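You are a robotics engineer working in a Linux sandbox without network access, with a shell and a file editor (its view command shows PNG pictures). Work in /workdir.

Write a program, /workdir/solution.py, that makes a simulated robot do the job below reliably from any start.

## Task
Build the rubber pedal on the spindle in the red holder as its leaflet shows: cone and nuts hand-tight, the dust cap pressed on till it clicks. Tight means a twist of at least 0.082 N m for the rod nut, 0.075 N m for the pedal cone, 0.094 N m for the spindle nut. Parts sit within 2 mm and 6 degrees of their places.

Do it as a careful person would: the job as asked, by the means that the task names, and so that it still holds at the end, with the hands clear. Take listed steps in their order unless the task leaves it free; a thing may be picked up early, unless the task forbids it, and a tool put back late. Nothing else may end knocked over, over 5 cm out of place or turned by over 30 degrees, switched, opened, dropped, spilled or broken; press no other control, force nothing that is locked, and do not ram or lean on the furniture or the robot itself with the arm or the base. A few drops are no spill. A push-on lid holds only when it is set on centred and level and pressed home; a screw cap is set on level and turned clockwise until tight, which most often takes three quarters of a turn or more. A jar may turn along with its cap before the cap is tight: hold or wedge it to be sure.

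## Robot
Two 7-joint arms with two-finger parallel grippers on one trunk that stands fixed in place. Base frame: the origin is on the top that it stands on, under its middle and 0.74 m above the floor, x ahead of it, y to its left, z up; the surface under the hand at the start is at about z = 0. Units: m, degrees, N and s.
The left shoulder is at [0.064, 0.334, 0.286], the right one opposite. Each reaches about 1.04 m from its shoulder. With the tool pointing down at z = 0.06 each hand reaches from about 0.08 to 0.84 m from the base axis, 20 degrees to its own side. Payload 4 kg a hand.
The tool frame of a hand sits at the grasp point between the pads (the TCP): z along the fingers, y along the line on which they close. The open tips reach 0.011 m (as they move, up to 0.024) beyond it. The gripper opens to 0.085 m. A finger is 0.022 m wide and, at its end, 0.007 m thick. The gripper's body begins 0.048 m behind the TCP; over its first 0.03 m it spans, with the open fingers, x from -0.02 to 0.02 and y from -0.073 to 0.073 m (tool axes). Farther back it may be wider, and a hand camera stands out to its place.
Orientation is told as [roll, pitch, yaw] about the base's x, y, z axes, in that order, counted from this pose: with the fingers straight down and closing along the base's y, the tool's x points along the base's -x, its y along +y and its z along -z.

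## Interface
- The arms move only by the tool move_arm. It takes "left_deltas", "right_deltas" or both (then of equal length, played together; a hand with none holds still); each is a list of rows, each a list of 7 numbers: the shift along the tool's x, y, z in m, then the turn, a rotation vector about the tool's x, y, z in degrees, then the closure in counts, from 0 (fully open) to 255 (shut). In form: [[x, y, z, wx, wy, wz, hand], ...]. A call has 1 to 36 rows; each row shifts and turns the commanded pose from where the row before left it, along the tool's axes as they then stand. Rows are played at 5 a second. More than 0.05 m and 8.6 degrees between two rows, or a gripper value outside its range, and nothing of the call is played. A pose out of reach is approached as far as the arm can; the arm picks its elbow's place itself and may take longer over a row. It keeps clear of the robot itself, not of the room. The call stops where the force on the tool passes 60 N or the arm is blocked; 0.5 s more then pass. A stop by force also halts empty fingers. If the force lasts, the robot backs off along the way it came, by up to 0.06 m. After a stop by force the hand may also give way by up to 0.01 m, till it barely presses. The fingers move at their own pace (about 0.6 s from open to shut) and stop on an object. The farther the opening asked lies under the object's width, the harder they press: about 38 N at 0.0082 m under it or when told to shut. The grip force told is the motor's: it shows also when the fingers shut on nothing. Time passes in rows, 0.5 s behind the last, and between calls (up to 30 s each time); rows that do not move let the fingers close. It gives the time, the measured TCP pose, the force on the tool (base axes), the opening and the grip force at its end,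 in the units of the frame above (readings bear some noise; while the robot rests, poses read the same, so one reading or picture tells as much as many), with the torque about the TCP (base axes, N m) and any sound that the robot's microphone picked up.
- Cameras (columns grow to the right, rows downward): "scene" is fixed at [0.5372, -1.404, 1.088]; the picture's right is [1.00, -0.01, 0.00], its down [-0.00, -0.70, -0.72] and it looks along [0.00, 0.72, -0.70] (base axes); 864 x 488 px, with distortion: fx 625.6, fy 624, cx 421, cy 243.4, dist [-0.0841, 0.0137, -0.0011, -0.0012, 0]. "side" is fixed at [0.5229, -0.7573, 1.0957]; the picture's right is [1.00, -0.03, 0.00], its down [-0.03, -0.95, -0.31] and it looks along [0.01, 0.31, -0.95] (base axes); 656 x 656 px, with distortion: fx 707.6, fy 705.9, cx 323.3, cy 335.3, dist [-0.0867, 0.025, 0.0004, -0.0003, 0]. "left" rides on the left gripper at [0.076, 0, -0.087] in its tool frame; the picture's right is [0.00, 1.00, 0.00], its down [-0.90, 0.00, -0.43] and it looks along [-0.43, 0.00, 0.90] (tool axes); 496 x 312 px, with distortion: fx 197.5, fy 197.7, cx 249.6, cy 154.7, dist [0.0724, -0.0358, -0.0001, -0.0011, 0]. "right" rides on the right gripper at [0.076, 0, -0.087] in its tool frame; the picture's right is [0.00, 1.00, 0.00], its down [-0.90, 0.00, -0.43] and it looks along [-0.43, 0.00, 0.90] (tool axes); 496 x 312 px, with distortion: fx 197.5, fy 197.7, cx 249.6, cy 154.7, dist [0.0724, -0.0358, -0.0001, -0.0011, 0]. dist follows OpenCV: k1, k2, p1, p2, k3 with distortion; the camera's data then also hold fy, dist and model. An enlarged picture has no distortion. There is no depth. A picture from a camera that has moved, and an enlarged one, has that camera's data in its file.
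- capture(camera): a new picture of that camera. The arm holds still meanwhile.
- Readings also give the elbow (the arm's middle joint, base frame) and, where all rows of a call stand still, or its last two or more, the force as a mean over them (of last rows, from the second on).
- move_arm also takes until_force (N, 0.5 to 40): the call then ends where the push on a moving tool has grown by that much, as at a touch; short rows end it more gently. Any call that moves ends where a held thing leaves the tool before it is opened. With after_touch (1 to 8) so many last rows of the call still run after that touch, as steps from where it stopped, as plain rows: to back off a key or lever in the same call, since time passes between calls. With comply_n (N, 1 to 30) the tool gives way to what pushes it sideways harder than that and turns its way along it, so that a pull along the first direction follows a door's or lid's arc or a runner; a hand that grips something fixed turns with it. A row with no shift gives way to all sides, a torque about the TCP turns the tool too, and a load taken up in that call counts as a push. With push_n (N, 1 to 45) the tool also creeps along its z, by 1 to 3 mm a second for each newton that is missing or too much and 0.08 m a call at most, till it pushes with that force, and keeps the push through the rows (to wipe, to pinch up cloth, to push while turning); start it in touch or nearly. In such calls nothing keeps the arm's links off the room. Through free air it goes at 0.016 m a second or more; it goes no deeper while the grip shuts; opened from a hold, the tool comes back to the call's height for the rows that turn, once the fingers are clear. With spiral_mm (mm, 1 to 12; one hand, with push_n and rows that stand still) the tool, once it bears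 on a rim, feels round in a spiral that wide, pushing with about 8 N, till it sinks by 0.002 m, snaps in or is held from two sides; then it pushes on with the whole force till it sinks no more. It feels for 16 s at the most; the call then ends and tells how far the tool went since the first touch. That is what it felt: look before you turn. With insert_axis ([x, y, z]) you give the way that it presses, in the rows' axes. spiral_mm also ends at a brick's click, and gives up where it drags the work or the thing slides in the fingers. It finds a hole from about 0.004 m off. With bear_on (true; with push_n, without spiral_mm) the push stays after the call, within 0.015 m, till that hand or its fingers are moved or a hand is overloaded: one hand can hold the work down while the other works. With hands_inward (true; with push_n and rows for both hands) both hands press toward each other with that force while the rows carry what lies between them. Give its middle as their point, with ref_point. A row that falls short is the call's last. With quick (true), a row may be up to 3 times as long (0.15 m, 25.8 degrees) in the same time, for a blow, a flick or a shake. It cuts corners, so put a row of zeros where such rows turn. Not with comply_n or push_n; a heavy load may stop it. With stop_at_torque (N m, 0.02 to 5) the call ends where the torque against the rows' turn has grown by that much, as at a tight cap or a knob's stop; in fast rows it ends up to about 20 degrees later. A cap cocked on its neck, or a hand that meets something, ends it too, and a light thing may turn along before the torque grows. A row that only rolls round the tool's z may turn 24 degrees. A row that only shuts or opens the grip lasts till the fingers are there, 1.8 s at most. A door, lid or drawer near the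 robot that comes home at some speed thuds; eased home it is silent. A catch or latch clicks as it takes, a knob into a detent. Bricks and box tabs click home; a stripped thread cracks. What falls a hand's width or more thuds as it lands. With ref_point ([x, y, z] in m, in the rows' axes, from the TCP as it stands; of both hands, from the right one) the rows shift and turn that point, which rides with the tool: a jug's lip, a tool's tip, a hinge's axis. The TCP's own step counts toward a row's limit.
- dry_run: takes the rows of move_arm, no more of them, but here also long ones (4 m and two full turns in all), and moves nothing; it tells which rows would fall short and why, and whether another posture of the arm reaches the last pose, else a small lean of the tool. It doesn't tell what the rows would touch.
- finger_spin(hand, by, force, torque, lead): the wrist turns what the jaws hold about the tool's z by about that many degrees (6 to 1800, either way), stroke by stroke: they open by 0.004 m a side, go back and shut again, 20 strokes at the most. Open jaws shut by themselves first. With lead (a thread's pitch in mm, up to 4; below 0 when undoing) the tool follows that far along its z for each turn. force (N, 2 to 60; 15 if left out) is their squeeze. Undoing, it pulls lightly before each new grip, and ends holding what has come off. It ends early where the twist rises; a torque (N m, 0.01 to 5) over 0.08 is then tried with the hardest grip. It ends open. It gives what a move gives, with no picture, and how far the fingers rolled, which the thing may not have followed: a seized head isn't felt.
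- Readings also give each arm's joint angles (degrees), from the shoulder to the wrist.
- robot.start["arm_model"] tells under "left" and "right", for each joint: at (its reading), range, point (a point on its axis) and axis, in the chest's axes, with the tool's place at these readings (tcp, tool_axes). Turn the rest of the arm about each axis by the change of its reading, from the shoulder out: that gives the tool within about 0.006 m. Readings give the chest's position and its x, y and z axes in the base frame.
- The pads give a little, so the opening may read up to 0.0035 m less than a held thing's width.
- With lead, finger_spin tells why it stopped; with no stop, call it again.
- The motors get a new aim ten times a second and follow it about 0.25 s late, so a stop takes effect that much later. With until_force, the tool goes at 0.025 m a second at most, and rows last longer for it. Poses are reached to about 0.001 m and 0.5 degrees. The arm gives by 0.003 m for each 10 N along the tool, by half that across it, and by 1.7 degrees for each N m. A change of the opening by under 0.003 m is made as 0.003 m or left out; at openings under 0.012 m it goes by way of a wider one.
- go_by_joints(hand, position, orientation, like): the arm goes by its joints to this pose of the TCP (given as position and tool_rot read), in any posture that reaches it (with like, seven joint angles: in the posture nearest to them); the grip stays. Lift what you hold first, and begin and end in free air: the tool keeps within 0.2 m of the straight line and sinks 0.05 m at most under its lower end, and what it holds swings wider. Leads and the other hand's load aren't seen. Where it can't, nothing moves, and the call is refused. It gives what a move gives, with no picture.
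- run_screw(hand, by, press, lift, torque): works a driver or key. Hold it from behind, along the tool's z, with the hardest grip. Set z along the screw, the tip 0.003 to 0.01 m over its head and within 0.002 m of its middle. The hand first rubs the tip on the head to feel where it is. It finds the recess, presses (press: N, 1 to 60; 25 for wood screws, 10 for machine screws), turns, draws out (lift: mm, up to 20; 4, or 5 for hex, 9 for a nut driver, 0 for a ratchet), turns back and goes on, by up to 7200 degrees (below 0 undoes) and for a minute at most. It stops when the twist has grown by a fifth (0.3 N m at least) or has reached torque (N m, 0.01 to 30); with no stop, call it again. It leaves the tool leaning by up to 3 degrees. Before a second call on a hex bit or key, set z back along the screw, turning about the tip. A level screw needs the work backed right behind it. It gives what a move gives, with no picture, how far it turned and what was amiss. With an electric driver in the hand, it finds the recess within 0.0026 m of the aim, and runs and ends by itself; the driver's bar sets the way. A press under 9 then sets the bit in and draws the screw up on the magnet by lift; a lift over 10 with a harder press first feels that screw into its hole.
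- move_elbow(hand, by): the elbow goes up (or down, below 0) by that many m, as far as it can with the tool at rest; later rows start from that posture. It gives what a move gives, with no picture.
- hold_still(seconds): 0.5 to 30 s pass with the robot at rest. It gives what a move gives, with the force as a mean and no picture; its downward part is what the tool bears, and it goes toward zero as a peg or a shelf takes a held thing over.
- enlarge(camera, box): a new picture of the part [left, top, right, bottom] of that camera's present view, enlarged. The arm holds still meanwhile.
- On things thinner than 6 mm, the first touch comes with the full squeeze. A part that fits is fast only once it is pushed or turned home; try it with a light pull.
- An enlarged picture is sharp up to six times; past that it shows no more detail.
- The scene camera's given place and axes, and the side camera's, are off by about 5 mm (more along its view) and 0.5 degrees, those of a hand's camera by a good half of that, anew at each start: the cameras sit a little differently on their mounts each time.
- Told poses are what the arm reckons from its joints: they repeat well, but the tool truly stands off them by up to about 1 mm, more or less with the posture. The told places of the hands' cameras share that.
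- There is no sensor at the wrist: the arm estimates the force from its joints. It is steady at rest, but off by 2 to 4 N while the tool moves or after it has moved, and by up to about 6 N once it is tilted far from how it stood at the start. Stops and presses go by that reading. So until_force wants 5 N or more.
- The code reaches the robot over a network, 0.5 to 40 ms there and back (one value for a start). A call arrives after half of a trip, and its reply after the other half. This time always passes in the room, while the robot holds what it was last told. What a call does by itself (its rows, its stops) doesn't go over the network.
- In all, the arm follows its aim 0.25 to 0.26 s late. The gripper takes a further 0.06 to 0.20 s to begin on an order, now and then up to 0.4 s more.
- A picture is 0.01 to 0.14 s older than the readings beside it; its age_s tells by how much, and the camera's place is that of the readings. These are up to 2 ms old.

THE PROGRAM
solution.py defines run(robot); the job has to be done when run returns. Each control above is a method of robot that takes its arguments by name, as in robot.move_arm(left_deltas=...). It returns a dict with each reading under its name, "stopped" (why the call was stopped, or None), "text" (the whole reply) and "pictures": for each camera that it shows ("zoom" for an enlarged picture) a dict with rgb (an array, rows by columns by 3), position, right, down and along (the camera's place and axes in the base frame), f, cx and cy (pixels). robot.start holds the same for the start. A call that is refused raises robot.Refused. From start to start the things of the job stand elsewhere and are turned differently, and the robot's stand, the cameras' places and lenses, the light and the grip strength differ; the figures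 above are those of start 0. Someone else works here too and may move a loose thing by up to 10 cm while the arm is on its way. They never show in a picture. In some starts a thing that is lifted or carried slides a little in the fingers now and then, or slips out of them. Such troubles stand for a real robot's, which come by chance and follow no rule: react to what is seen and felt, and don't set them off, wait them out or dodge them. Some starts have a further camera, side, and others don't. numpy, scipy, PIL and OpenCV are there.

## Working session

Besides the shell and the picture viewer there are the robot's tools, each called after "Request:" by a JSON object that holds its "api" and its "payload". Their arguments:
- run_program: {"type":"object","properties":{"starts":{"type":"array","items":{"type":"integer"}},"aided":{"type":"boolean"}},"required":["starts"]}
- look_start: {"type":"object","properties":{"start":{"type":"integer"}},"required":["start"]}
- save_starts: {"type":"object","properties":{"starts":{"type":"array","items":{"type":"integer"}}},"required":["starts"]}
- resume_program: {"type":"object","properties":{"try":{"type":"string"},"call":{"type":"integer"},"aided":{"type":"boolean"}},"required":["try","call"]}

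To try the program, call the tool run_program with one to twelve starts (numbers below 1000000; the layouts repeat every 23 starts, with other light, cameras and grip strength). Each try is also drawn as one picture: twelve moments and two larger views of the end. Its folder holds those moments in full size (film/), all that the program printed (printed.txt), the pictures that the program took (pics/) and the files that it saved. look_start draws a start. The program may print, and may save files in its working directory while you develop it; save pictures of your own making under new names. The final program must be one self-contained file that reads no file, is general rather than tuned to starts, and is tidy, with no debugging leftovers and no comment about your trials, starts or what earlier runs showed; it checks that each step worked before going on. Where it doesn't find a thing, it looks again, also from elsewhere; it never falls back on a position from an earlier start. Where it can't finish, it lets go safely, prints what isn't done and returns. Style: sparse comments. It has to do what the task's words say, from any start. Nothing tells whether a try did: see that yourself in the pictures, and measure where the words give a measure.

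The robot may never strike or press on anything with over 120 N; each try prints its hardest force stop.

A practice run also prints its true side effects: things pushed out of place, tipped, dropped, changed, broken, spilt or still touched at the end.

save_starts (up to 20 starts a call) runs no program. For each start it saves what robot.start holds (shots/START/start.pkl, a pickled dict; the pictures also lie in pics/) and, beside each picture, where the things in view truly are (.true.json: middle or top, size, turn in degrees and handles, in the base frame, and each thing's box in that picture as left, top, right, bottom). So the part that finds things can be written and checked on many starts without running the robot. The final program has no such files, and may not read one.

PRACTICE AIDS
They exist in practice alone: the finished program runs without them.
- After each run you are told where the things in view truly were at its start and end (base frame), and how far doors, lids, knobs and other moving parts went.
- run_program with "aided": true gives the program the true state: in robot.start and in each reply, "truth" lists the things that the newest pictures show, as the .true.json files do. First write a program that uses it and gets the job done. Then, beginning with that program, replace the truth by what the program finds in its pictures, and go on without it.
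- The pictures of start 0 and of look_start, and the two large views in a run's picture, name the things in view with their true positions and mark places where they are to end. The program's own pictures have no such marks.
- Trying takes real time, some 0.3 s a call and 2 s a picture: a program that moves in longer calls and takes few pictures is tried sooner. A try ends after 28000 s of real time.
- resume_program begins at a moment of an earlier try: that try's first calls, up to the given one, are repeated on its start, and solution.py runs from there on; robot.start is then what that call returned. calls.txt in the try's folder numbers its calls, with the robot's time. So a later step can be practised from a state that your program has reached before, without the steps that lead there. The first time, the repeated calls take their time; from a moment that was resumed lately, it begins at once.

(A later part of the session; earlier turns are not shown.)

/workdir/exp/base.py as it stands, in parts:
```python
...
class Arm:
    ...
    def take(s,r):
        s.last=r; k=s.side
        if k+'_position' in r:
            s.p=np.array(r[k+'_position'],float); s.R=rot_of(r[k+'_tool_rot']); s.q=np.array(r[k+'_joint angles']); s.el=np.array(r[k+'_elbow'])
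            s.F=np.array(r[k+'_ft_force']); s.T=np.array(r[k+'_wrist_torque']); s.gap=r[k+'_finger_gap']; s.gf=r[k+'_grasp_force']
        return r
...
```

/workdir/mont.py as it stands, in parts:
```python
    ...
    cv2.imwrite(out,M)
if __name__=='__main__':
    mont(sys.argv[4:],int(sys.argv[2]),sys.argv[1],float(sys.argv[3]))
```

Request:
{"api": "run_program", "payload": {"starts": [0], "aided": true}}

```text
start 0: the program ran to its end; ended at 117 s after 143 calls; force stops 0; side effects: none; picture: runs/006_start0/film.png
truly, at the start (base frame, m): dust seal middle [0.404, -0.333, 0.021], turned -36.0 degrees; pedal ball race middle [0.438, -0.358, 0.021], turned -36.0 degrees; inner plate middle [0.521, -0.26, 0.043], turned -55.0 degrees; pedal barrel middle [0.567, -0.233, 0.033], turned -3.0 degrees; tread block middle [0.587, -0.174, 0.033], turned 4.0 degrees; tread block middle [0.635, -0.262, 0.033], turned 73.0 degrees; pedal reflector middle [0.748, -0.331, 0.031], turned -46.0 degrees; pedal reflector middle [0.783, -0.366, 0.031], turned -46.0 degrees; outer plate middle [0.863, -0.455, 0.014], turned -45.0 degrees; race cup middle [0.703, -0.356, 0.005], turned -46.0 degrees; pedal ball race middle [0.472, -0.382, 0.021], turned -36.0 degrees; brass washer middle [0.506, -0.407, 0.02], turned -36.0 degrees; rod nut middle [0.488, -0.534, 0.004], turned 63.0 degrees; rod nut middle [0.842, -0.503, 0.004], turned 98.0 degrees; pedal cone middle [0.836, -0.632, 0.007], turned -120.0 degrees; spindle nut middle [0.74, -0.51, 0.004], turned -163.0 degrees
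truly, at the end (base frame, m): dust seal middle [0.404, -0.333, 0.021], turned -36.0 degrees; pedal ball race middle [0.438, -0.358, 0.021], turned -36.0 degrees; inner plate middle [0.521, -0.26, 0.043], turned -55.0 degrees; pedal barrel middle [0.567, -0.233, 0.033], turned -3.0 degrees; tread block middle [0.587, -0.174, 0.033], turned 4.0 degrees; tread block middle [0.635, -0.262, 0.033], turned 73.0 degrees; pedal reflector middle [0.748, -0.331, 0.031], turned -46.0 degrees; pedal reflector middle [0.783, -0.366, 0.031], turned -46.0 degrees; outer plate middle [0.863, -0.455, 0.014], turned -45.0 degrees; race cup middle [0.703, -0.356, 0.005], turned -46.0 degrees; pedal ball race middle [0.472, -0.382, 0.021], turned -36.0 degrees; brass washer middle [0.506, -0.407, 0.02], turned -36.0 degrees; rod nut middle [0.488, -0.534, 0.004], turned 63.0 degrees; rod nut middle [0.842, -0.503, 0.004], turned 98.0 degrees; pedal cone middle [0.836, -0.632, 0.007], turned -120.0 degrees; spindle nut middle [0.74, -0.51, 0.004], turned -163.0 degrees
[-180.1   -0.    -0.1]
go [ 0.6  -0.45  0.3 ] [-20.   0.   0.] err mm [ 0.1 -0.6 -0.8] deg [-0.12  0.26  0.  ] q [ -3.2  35.3  19.4  59.6 -10.9  87.   -0.2] F [-1.1  0.1 -0.9] t 6.3 [ 0.64  0.17 85.81 -7.98  0.63] 0.6279 []
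go [ 0.672  -0.3523  0.17  ] [-110.    0.    0.] err mm [ 0.2  -0.01 -0.3 ] deg [ 0.1   0.28 -0.2 ] q [ 13.6  50.9  37.6  59.4 -29.   78.2 -91.3] F [ 0.4 -0.6  0.3] t 14.1 [   0.64   -0.1    73.58 -108.5     0.57] 0.5479 []
go [ 0.6666 -0.367   0.2   ] [-110.   30.    0.] err mm [-0.53 -0.47 -0.2 ] deg [-0.03 -0.08 -0.05] q [  22.9   61.6   48.    41.2  -11.6   95.2 -102.8] F [-1.4 -0.9 -2.8] t 15.5 [   0.69   25.97   97.14 -120.04    0.51] 0.4822 []
go [ 0.633  -0.4594  0.22  ] [70.  0.  0.] err mm [-0.21 -0.28 -0.9 ] deg [ 0.26  0.12 -0.3 ] q [-17.8  42.7 -10.5  60.4   7.1  77.7  78.2] F [-0.6  1.8 -0.9] t 27.4 [ 0.63 -0.23 76.9  82.2   0.6 ] 0.596 []
go [ 0.6514 -0.409   0.2   ] [70. 30.  0.] err mm [ 0.33 -0.03 -0.2 ] deg [-0.1   0.31 -0.15] q [-33.7  46.5 -22.9  67.5 -14.5  67.8  92.9] F [ 1.   0.  -0.4] t 28.8 [  0.61 -31.56  71.55 103.29   0.59] 0.5768 []
skip dust seal
go [ 0.8703 -0.4577  0.16  ] [-20.  45.   0.] err mm [-0.11 -2.04 -1.3 ] deg [-0.07  0.02 -0.27] q [  4.8  54.1  21.   68.  -12.1  16.5  -9. ] F [ 0.5  2.3 -1.5] t 61.9 [  0.61  36.98  18.58 -46.68   0.54] 0.531 []
skip rod nut
skip rod nut
skip pedal cone
skip spindle nut
skip spindle nut
skip spindle nut
```

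```bash
cd /workdir; cat > vw.py <<'E'
import pickle,sys,cv2,numpy as np
def load(run): return pickle.load(open(f'/workdir/runs/{run}/views.pkl','rb'))
def sheet(ims,cols,out='/workdir/tmp/m1.png',scale=1.0,labels=None):
    ims=[cv2.resize(i,None,fx=scale,fy=scale,interpolation=cv2.INTER_AREA if scale<1 else cv2.INTER_CUBIC) for i in ims]
    h=max(i.shape[0] for i in ims); w=max(i.shape[1] for i in ims)
    M=np.zeros(((len(ims)+cols-1)//cols*h,cols*w,3),np.uint8)
    for k,i in enumerate(ims):
        i=np.ascontiguousarray(i if i.ndim==3 else np.dstack([i]*3))
        if labels: cv2.putText(i,str(labels[k]),(3,13),0,0.45,(255,255,0),1,cv2.LINE_AA)
        M[(k//cols)*h:(k//cols)*h+i.shape[0],(k%cols)*w:(k%cols)*w+i.shape[1]]=i
    cv2.imwrite(out,M[...,::-1])
if __name__=='__main__':
    V=load(sys.argv[1])
    if len(sys.argv)==2: print([(i,v['label']) for i,v in enumerate(V)])
    else:
        idx=list(eval(sys.argv[2])); sheet([V[i]['rgb'] for i in idx],int(sys.argv[3]),scale=float(sys.argv[4]) if len(sys.argv)>4 else 1,labels=[f"{i} {V[i]['label']}" for i in idx],out=sys.argv[5] if len(sys.argv)>5 else '/workdir/tmp/m1.png')
E
python3 vw.py 006_start0; python3 vw.py 006_start0 "[0,1,2,3,4,5,6,11,12,13,14,19]" 3
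```

```text
[(0, 'finger0_-1'), (1, 'finger0_1'), (2, 'finger255_0'), (3, 'holder'), (4, 'tip'), (5, 'holder'), (6, 'tip'), (7, 'holder'), (8, 'tip'), (9, 'holder'), (10, 'tip'), (11, 'holder'), (12, 'tip'), (13, 'holder'), (14, 'tip'), (15, 'holder'), (16, 'tip'), (17, 'holder'), (18, 'tip'), (19, 'holder'), (20, 'tip'), (21, 'holder'), (22, 'tip'), (23, 'dust seal'), (24, 'dust seal'), (25, 'pedal ball race'), (26, 'pedal ball race'), (27, 'pedal ball race'), (28, 'inner plate'), (29, 'inner plate'), (30, 'inner plate'), (31, 'pedal barrel'), (32, 'pedal barrel'), (33, 'pedal barrel'), (34, 'tread block'), (35, 'tread block'), (36, 'tread block'), (37, 'tread block'), (38, 'tread block'), (39, 'tread block'), (40, 'pedal reflector'), (41, 'pedal reflector'), (42, 'pedal reflector'), (43, 'pedal reflector'), (44, 'pedal reflector'), (45, 'pedal reflector'), (46, 'outer plate'), (47, 'outer plate'), (48, 'outer plate'), (49, 'race cup'), (50, 'race cup'), (51, 'race cup'), (52, 'pedal ball race'), (53, 'pedal ball race'), (54, 'pedal ball race'), (55, 'brass washer'), (56, 'brass washer'), (57, 'brass washer'), (58, 'rod nut'), (59, 'rod nut'), (60, 'rod nut'), (61, 'rod nut'), (62, 'pedal cone'), (63, 'pedal cone'), (64, 'cap'), (65, 'cap'), (66, 'cap'), (67, 'hand'), (68, 'hand'), (69, 'hand'), (70, 'hand'), (71, 'hand'), (72, 'hand')]
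```

View /workdir/tmp/m1.png

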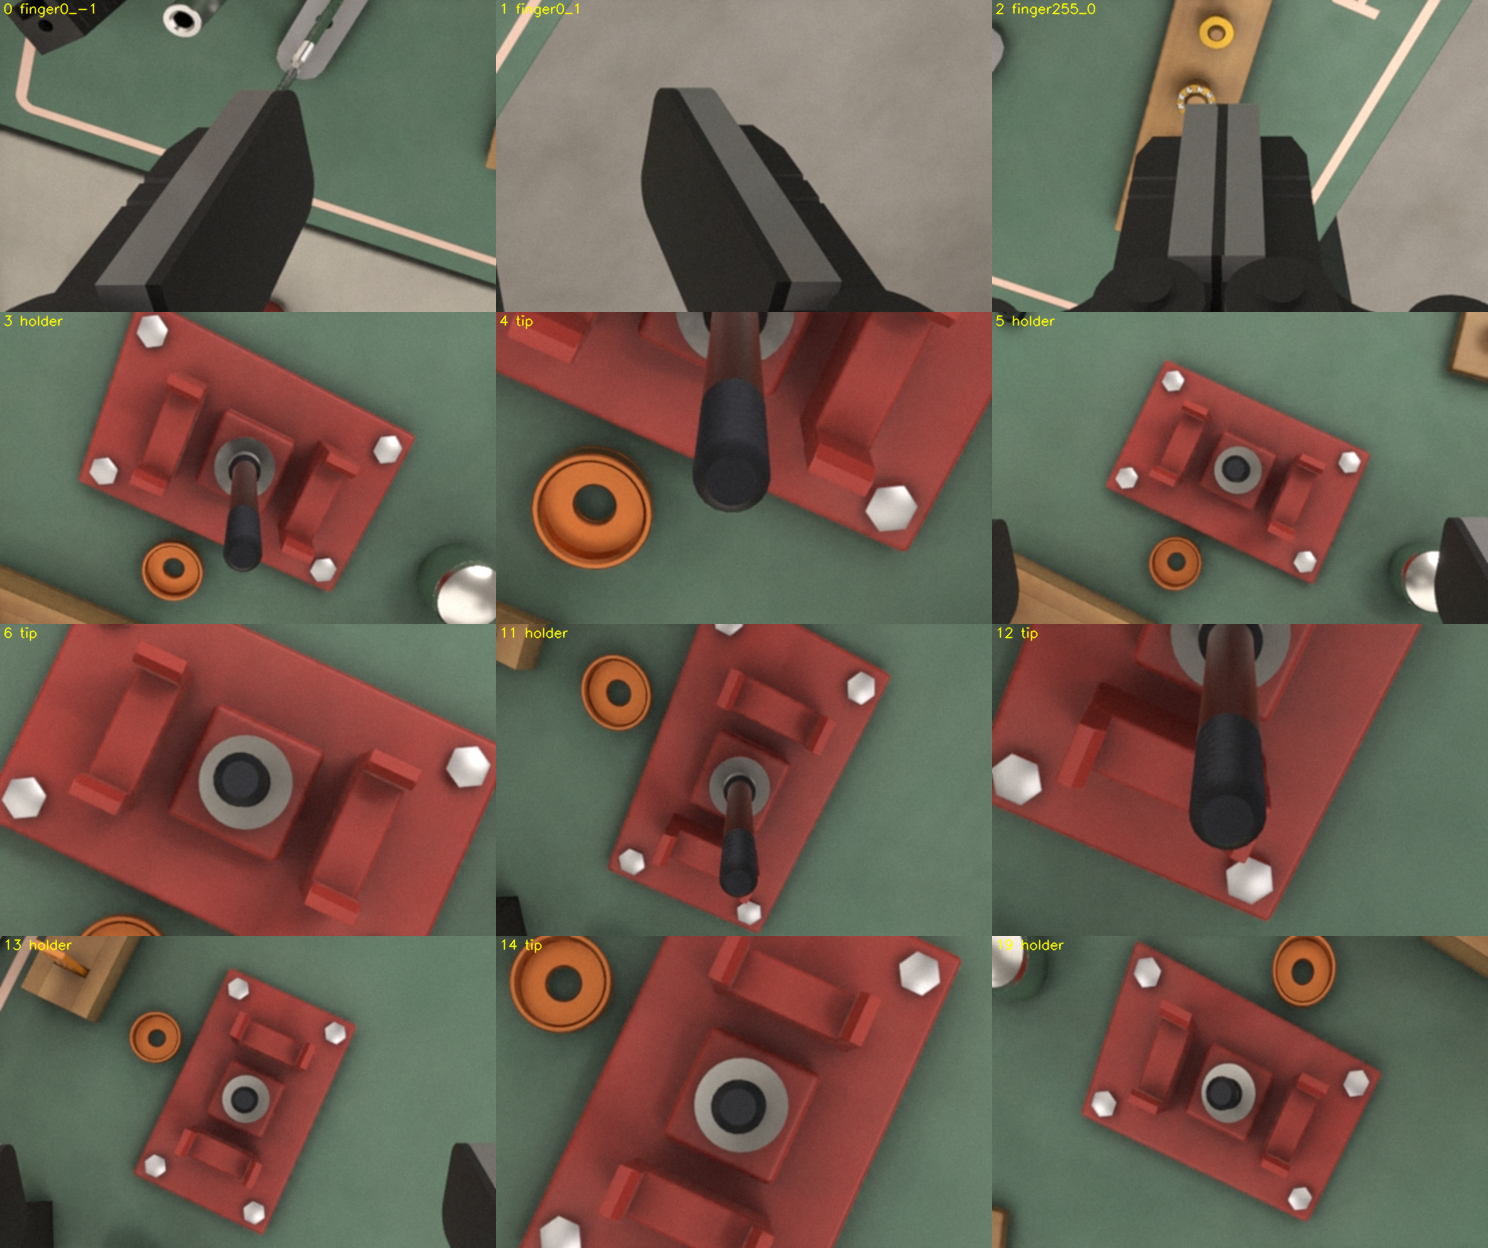

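```bash
cd /workdir; python3 vw.py 006_start0 "[23,24,25,26,55,56,28,29,30,31,32,33,34,35,36]" 3; python3 vw.py 006_start0 "[40,41,42,46,47,48,49,50,58,59,61,62,63,64,65]" 3 1 tmp/m2.png;  python3 vw.py 006_start0 "range(67,73)" 3 0.65 tmp/m3.png
```

```text
(no output)
```

View /workdir/tmp/m1.png

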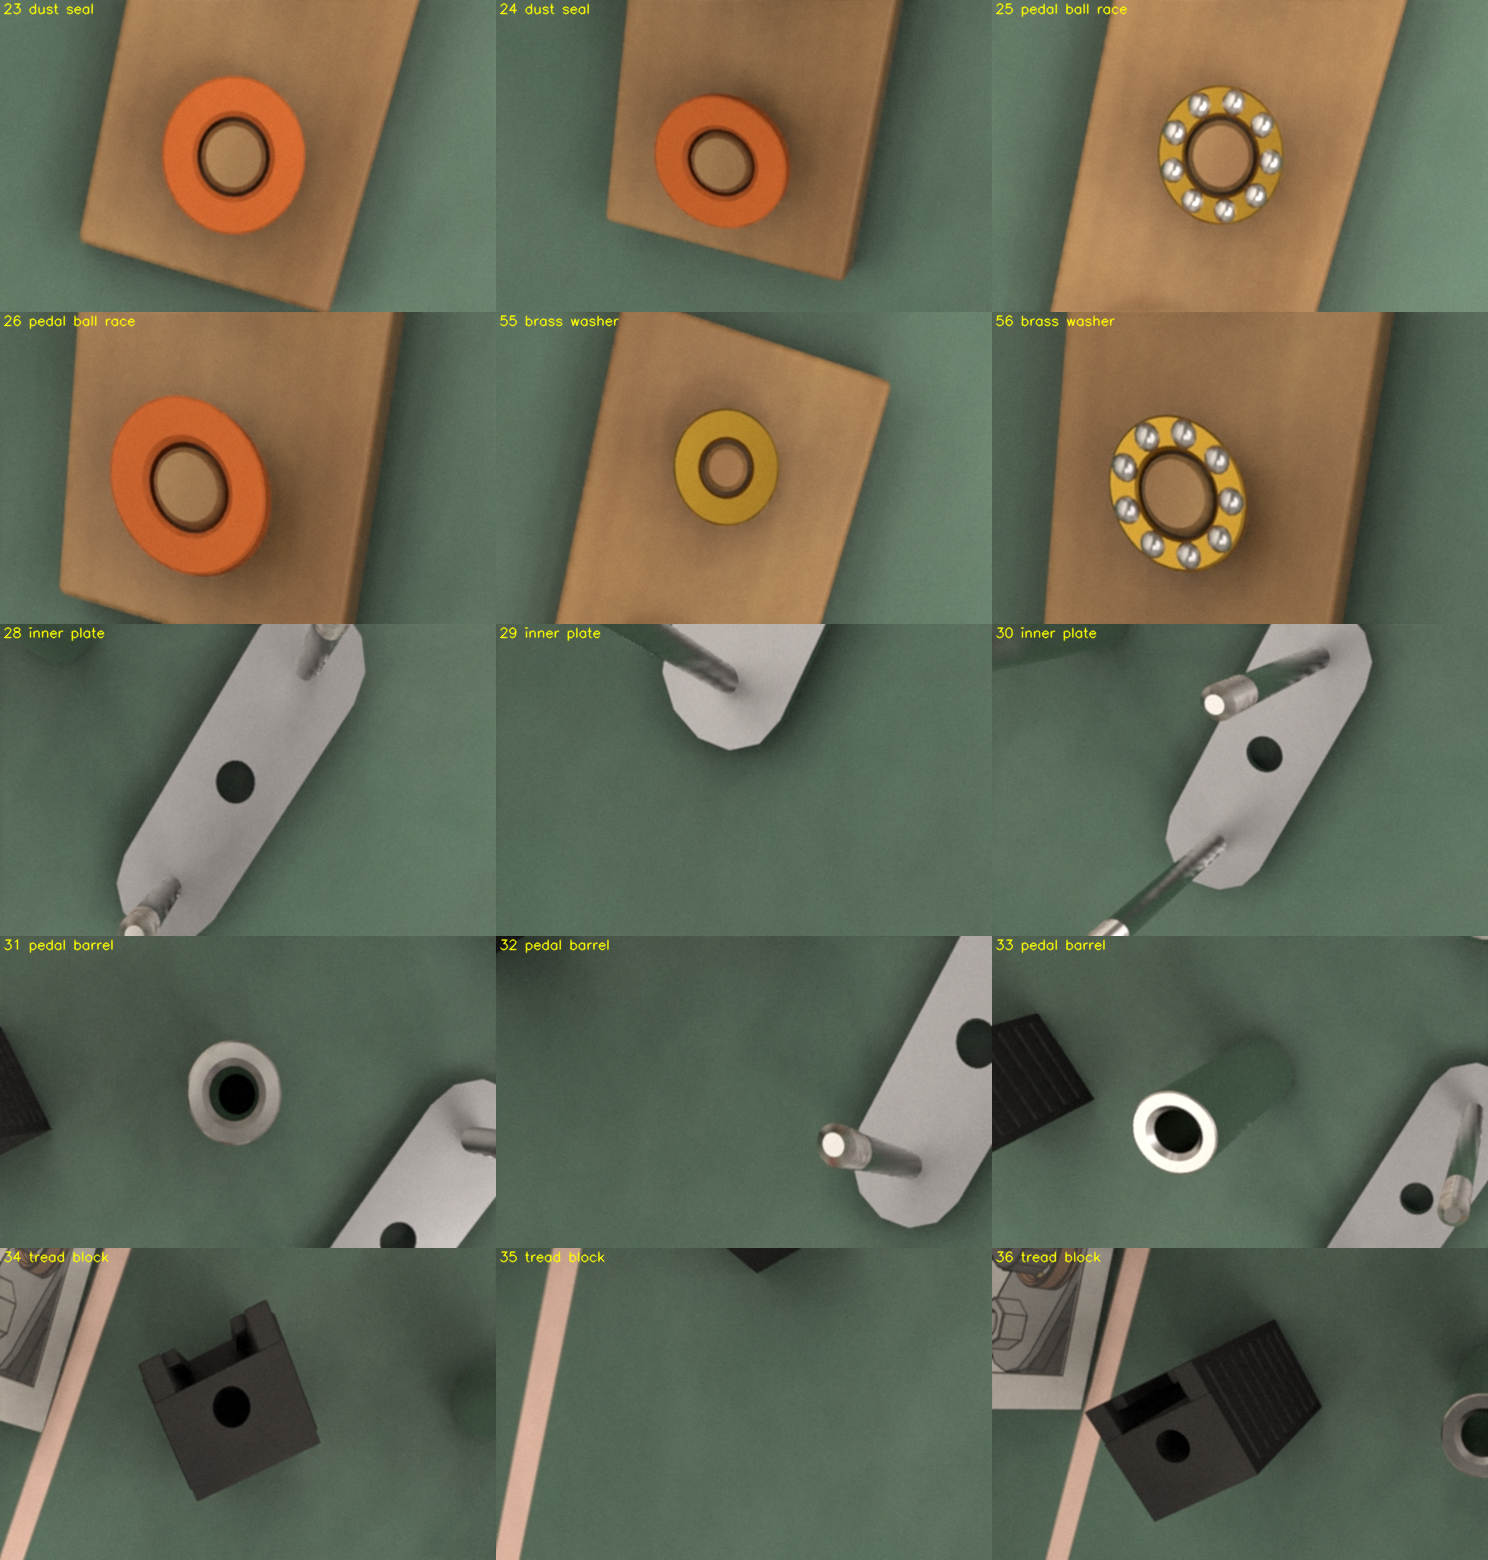

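View /workdir/tmp/m2.png

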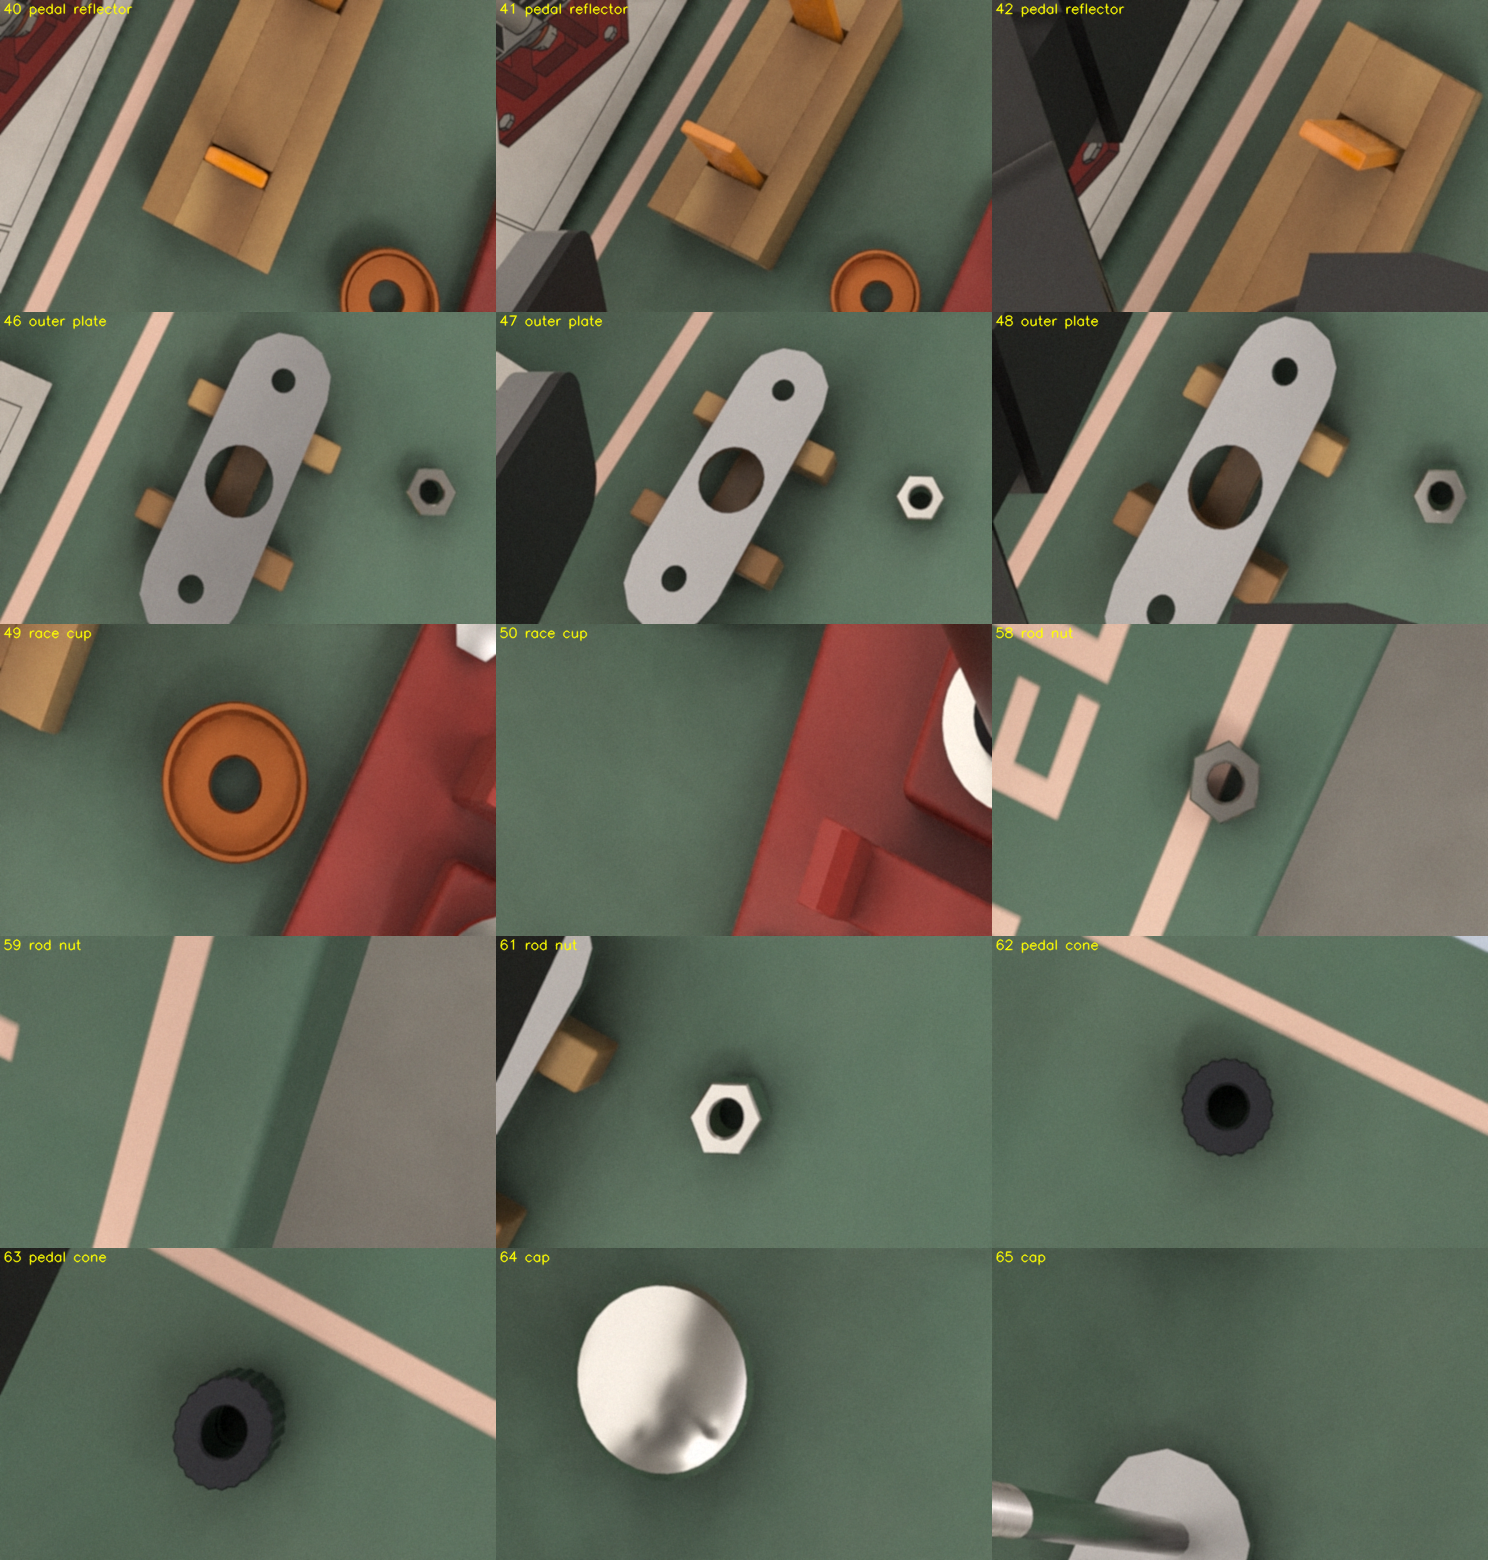

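View /workdir/tmp/m3.png

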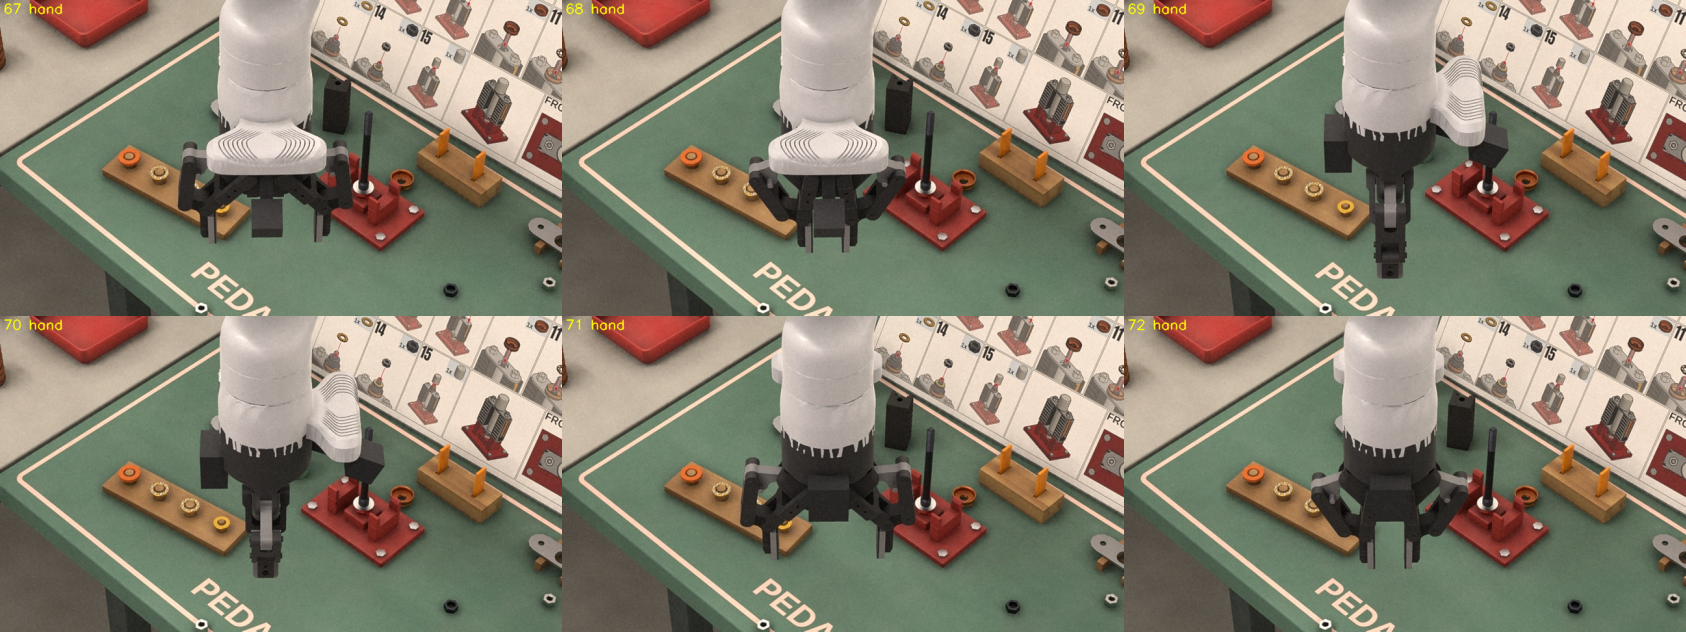

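```bash
cd /workdir; cat > exp/fit.py <<'E'
import numpy as np, cv2
from scipy.spatial.transform import Rotation as Rot
np.set_printoptions(suppress=True,precision=4,linewidth=200)
def rv(w): return Rot.from_rotvec(w).as_matrix()
class V:
    def __init__(s,d,cal=np.zeros(6)):
        s.d=d; s.rgb=d['rgb']; s.img=cv2.GaussianBlur(d['rgb'].astype(np.float32),(0,0),0.8)
        s.f=d['f']; s.c=np.array([d['cx'],d['cy']]); A=np.array([d['right'],d['down'],d['along']]); u,_,vt=np.linalg.svd(A); s.A0=u@vt; s.C0=np.array(d['position']); s.setcal(cal)
    def setcal(s,cal):
        s.C=s.C0+s.A0.T@cal[:3]; s.A=rv(cal[3:]).T@s.A0
    def proj(s,P):
        d=(P-s.C)@s.A.T; return d[...,:2]/d[...,2:]*s.f+s.c
    def ray(s,uv):
        uv=np.asarray(uv,float); x=(uv-s.c)/s.f; return np.concatenate([x,np.ones_like(x[...,:1])],-1)@s.A
    def at(s,uv,z):
        r=s.ray(uv); return s.C+r*((z-s.C[2])/r[...,2:])
def circ(r,z=0,c=(0,0),n=48,a0=0,a1=360):
    a=np.radians(a0+(a1-a0)*(np.arange(n)+.5)/n); return np.c_[c[0]+r*np.cos(a),c[1]+r*np.sin(a),np.full(n,z),-np.sin(a),np.cos(a),np.zeros(n)]
def seg(p,q,n=8,m=0.1):
    p=np.array(p,float); q=np.array(q,float); t=np.linspace(m,1-m,n)[:,None]; return np.c_[p+(q-p)*t,np.tile((q-p)/np.linalg.norm(q-p),(n,1))]
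def poly(pts,z,n=8,m=0.12): return np.vstack([seg([*pts[i],z],[*pts[(i+1)%len(pts)],z],n,m) for i in range(len(pts))])
def hexa(af,z,c=(0,0),yaw=0,n=6):
    a=yaw+np.radians(30+60*np.arange(6)); return poly(np.c_[c[0]+af/3**.5*np.cos(a),c[1]+af/3**.5*np.sin(a)],z,n,0.2)
def place(M,p,yaw=0,R=None):
    R=rv([0,0,yaw]) if R is None else R; return np.c_[M[:,:3]@R.T+p,M[:,3:]@R.T]
def edges(v,M,L):
    uv=v.proj(M[:,:3]); t=v.proj(M[:,:3]+1e-4*M[:,3:])-uv; t/=np.linalg.norm(t,axis=1)[:,None]+1e-12; n=np.c_[t[:,1],-t[:,0]]
    k=np.arange(-L-1.5,L+1.51,0.5); pr=0
    for o in (-1.5,0,1.5):
        g=(uv[:,None]+t[:,None]*o+n[:,None]*k[None,:,None]).astype(np.float32)
        pr=pr+cv2.remap(v.img,g[...,0],g[...,1],cv2.INTER_LINEAR,borderMode=cv2.BORDER_REPLICATE)/3
    g=np.linalg.norm(pr[:,4:]-pr[:,:-4],axis=2)/2; k=k[2:-2]
    pk=(g[:,1:-1]>=g[:,2:])&(g[:,1:-1]>g[:,:-2])
    sc=pk*np.sqrt(g[:,1:-1])*np.exp(-0.5*(k[1:-1]/L)**2*1.5); j=sc.argmax(1)+1; i=np.arange(len(j))
    a,b,c=g[i,j-1],g[i,j],g[i,j+1]; off=k[j]+0.5*np.clip(0.5*(a-c)/np.minimum(a-2*b+c,-1e-6),-1,1)
    H,W=v.img.shape[:2]; w=(sc.max(1)>0)*np.clip((b-2)/6,0,1)*(uv[:,0]>3)&True if False else (sc.max(1)>0)*np.clip((b-2)/6,0,1)*((uv[:,0]>3)&(uv[:,1]>3)&(uv[:,0]<W-4)&(uv[:,1]<H-4))
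    return uv+n*off[:,None],n,w
def fit(views,model,x,Ls=(8,5,3,2,2),prior=None,eps=1e-6):
    x=np.array(x,float); x0=x.copy()
    for L in Ls:
        E=[edges(v,model(x,v),L) for v in views]; w0=np.concatenate([e[2] for e in E])
        def res(x):
            out=[]
            for v,e in zip(views,E):
                M=model(x,v); out.append(((v.proj(M[:,:3])-e[0])*e[1]).sum(1))
            return np.concatenate(out)
        r=res(x); J=np.stack([(res(x+eps*d)-r)/eps for d in np.eye(len(x))],1); dx=np.zeros(len(x))
        P=np.zeros(len(x)) if prior is None else 1/np.array(prior,float)**2
        for it in range(8):
            sg=max(L*0.7**it,0.3*L,0.5); w=w0/(1+((r+J@dx)/sg)**2)**2
            dx=-np.linalg.solve(J.T@(J*w[:,None])+np.diag(P+1e-3),J.T@(w*r)+P*(x-x0))
        x=x+dx
    r=res(x); k=np.cumsum([0]+[len(e[2]) for e in E])
    return x,[(round(float(np.mean((w0[a:b]>.3)&(abs(r[a:b])<.8))),2),round(float(np.median(abs(r[a:b][w0[a:b]>.3]))),2) if (w0[a:b]>.3).any() else None) for a,b in zip(k,k[1:])]
def draw(v,M,s=1):
    im=cv2.resize(v.rgb,None,fx=s,fy=s,interpolation=cv2.INTER_CUBIC)
    for u in v.proj(M[:,:3]):
        u=(u+.5)*s-.5
        if abs(u).max()<5000: cv2.circle(im,(int(u[0]*16),int(u[1]*16)),12,(0,255,255),-1,cv2.LINE_AA,4)
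    return im
def ortho(v,c,z,half,px=1e-4,yaw=0):
    k=np.arange(-half[0],half[0],px); l=np.arange(-half[1],half[1],px); X,Y=np.meshgrid(k,-l); P=np.stack([X,Y,0*X],-1)@rv([0,0,yaw]).T+[c[0],c[1],z]
    g=v.proj(P).astype(np.float32); return cv2.remap(v.rgb,g[...,0],g[...,1],cv2.INTER_CUBIC)
E
cat > tmp/c1.py <<'E'
import sys; sys.path[:0]=['/workdir','/workdir/exp']
from fit import *; from vw import *
from scipy.optimize import least_squares
D=load('006_start0'); vs=[V(d) for d in D[3:23]]
# rough bolt blobs
obs=[]
for i,v in enumerate(vs):
    im=v.img; m=((im.min(2)>125)&(im.max(2)-im.min(2)<40)).astype(np.uint8)
    n,l,st,ce=cv2.connectedComponentsWithStats(m)
    for k in range(1,n):
        P=v.at(ce[k],0.011); a=st[k,4]*(np.linalg.norm(P-v.C)/v.f)**2*1e6
        if 40<a<130 and np.hypot(P[0]-.659,P[1]+.388)<0.065 and np.hypot(P[0]-.659,P[1]+.388)>0.035 and i%2==0: obs.append((i,ce[k],P))
P=np.array([o[2] for o in obs]); q=((P[:,0]-.659)*.7-(P[:,1]+.388)*.7>0)*2+((P[:,0]-.659)+(P[:,1]+.388)>0)
def r(x):
    out=[]
    for o,k in zip(obs,q):
        v=vs[o[0]]; v.setcal(x[:6]); out+=list(v.proj(x[6:].reshape(4,3)[k])-o[1])
    return out
x=np.r_[np.zeros(6),np.array([np.median(P[q==k],0) for k in range(4)]).ravel()]
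s=least_squares(r,x,loss='soft_l1'); B=s.x[6:].reshape(4,3); print(s.x[:3]*1e3,np.degrees(s.x[3:6]),B,np.median(abs(s.fun)),len(obs))
print(B.mean(0),[np.linalg.norm(B[a]-B[b]) for a,b in((0,1),(2,3),(0,2),(1,3))],np.degrees(np.arctan2(*(B[2]+B[3]-B[0]-B[1])[1::-1])))
np.save('/workdir/tmp/cal0.npy',s.x[:6])
for v in vs: v.setcal(s.x[:6])
yaw=np.arctan2(*(B[2]+B[3]-B[0]-B[1])[1::-1])
sheet([ortho(vs[10],B.mean(0),z,(.06,.04),1.5e-4,yaw) for z in (B[0,2],0.045)]+[vs[1].rgb,vs[9].rgb],2)
E
python3 tmp/c1.py
```

```text
[2.3521 0.1408 1.6525] [0.2484 0.0701 0.2306] [[ 0.6034 -0.3733  0.0092]
 [ 0.642  -0.3351  0.0092]
 [ 0.673  -0.4433  0.0089]
 [ 0.7117 -0.4049  0.0086]] 0.24563459086900252 36
[ 0.6575 -0.3891  0.009 ] [np.float64(0.05440657624410174), np.float64(0.054512906521155396), np.float64(0.09865447232396349), np.float64(0.09859955297675868)] -45.106575978521136
```

View /workdir/tmp/m1.png

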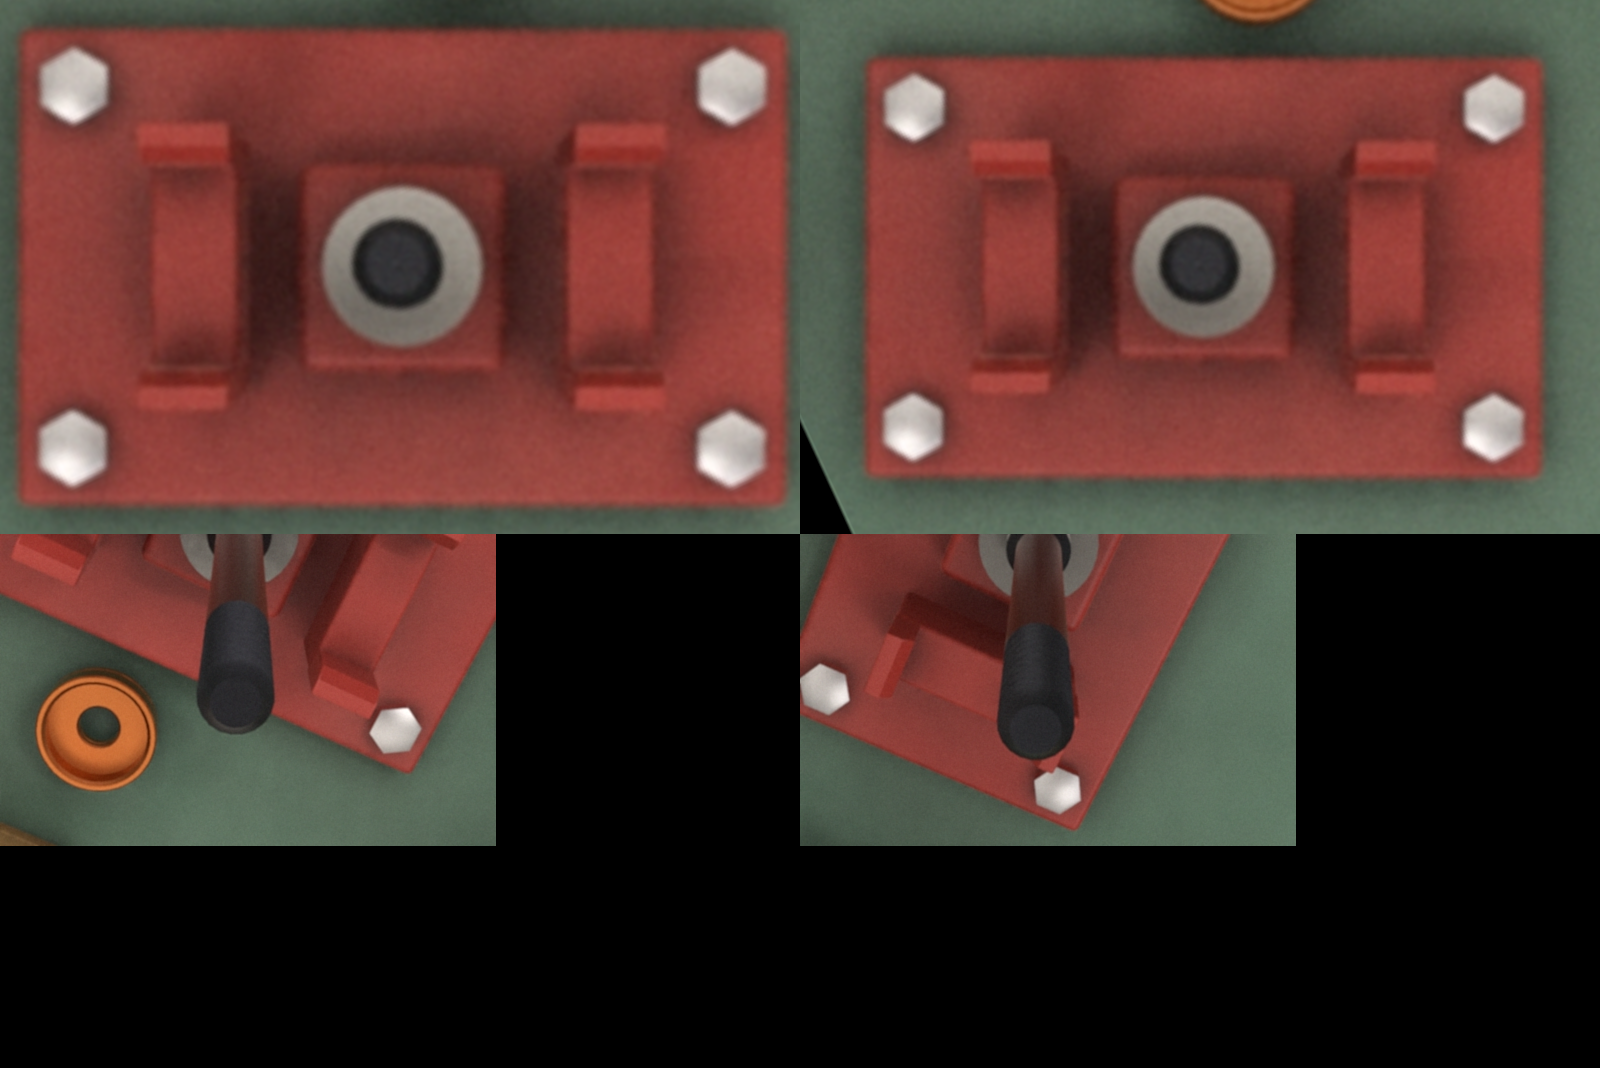

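```bash
cd /workdir; cat > tmp/c2.py <<'E'
import sys; sys.path[:0]=['/workdir','/workdir/exp']
from fit import *; from vw import *
D=load('006_start0'); vs=[V(d) for d in D[3:23]]
def sil(v,c,r,z0,z1,n=10):
    d=v.C[:2]-c; D=np.linalg.norm(d)
    if D<2*r: return np.zeros((0,6))
    a=np.arctan2(d[1],d[0]); b=np.arccos(r/D)
    return np.vstack([seg([*(c+r*np.array([np.cos(a+s*b),np.sin(a+s*b)])),z0],[*(c+r*np.array([np.cos(a+s*b),np.sin(a+s*b)])),z1],n) for s in (-1,1)])
def model(x,v):
    v.setcal(x[:6]); v.f=v.d['f']*(1+x[6]); p=x[7:10]; yaw=x[10]; a,b,af,rc,zc,rt,zt,rs=x[11:19]
    M=place(np.vstack([hexa(af,0,(i*a,j*b)) if 0 else hexa(af,0,(i*a,j*b),0) for i in(-1,1) for j in(-1,1)]+[circ(rc,zc),circ(rt,zt,n=24)]),p,yaw)
    if np.linalg.norm(v.C0[:2]-[.6575,-.389])>0.015: M=np.vstack([M,sil(v,p[:2],rs,0.115,0.128)])
    return M
x0=np.r_[np.load('/workdir/tmp/cal0.npy'),0,0.6575,-0.3891,0.009,np.radians(-45.1),.0493,.0272,.0104,.011,0.018,0.0028,0.125,0.004]
for zt in (0.117,0.121,0.125,0.129):
  x0[17]=zt
  for pf in (1e-6,1):
    x,q=fit(vs,model,x0,(6,4,3,2,2,2),prior=[1]*6+[pf]+[1]*12)
    print(x[:3]*1e3,np.degrees(x[3:6]),x[6],x[7:10],np.degrees(x[10]),x[11:]*1e3,np.mean(q,0))
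sheet([draw(vs[i],model(x,vs[i])) for i in (0,1,2,3,8,9,10,11,16)],3)
E
python3 tmp/c2.py
```

```text
[2.5782 0.7514 1.7107] [0.3884 0.0059 0.2269] -6.672904573553641e-10 [ 0.6577 -0.3891  0.0096] -45.16575714533867 [ 49.2733  27.1608   9.85    11.1337  18.5202   2.6289 128.4007   4.0126] [0.588  0.5175]
[2.5723 0.4902 2.3117] [0.343  0.0063 0.2284] -0.0025128181590506685 [ 0.6577 -0.3891  0.0093] -45.16685756253971 [ 49.3207  27.1849   9.8574  11.1413  18.4821   2.687  123.93     4.014 ] [0.578  0.5095]
[2.5853 0.6072 1.7282] [0.3619 0.0046 0.2281] -1.0471721041190398e-09 [ 0.6577 -0.3891  0.0095] -45.16720862850781 [ 49.2849  27.1695   9.8522  11.1389  18.4459   2.6744 123.8317   4.0181] [0.5795 0.516 ]
[2.5927 0.4584 2.3744] [0.3364 0.0023 0.2284] -0.002740344805809621 [ 0.6577 -0.3891  0.0093] -45.16829057612236 [ 49.3203  27.1853   9.8581  11.1439  18.4586   2.7077 122.4855   4.0087] [0.58   0.5115]
[2.6432 0.9149 1.8017] [ 0.4089 -0.0039  0.2367] -8.450636312323131e-10 [ 0.6576 -0.3891  0.0101] -45.179717544196635 [ 49.1789  27.1086   9.8345  11.1198  18.5266   2.5997 130.1672   3.992 ] [0.5975 0.5005]
[2.6755 0.7789 2.2982] [ 0.3858 -0.0112  0.2292] -0.0022024434324362835 [ 0.6576 -0.3891  0.0098] -45.17435568858205 [ 49.2247  27.1305   9.842   11.1282  18.5349   2.5866 130.3016   3.9771] [0.59   0.4895]
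[2.6392 0.9106 1.7957] [ 0.409  -0.0036  0.2362] -8.443984116098701e-10 [ 0.6576 -0.3891  0.01  ] -45.17904589594595 [ 49.1854  27.1125   9.8354  11.1198  18.5387   2.6    130.2482   3.9939] [0.5975 0.503 ]
[2.6736 0.7792 2.3   ] [ 0.3861 -0.0111  0.2294] -0.0022205496672256103 [ 0.6576 -0.3891  0.0098] -45.17453744452138 [ 49.2267  27.1318   9.8424  11.1281  18.5403   2.5864 130.3341   3.9777] [0.59   0.4895]
```

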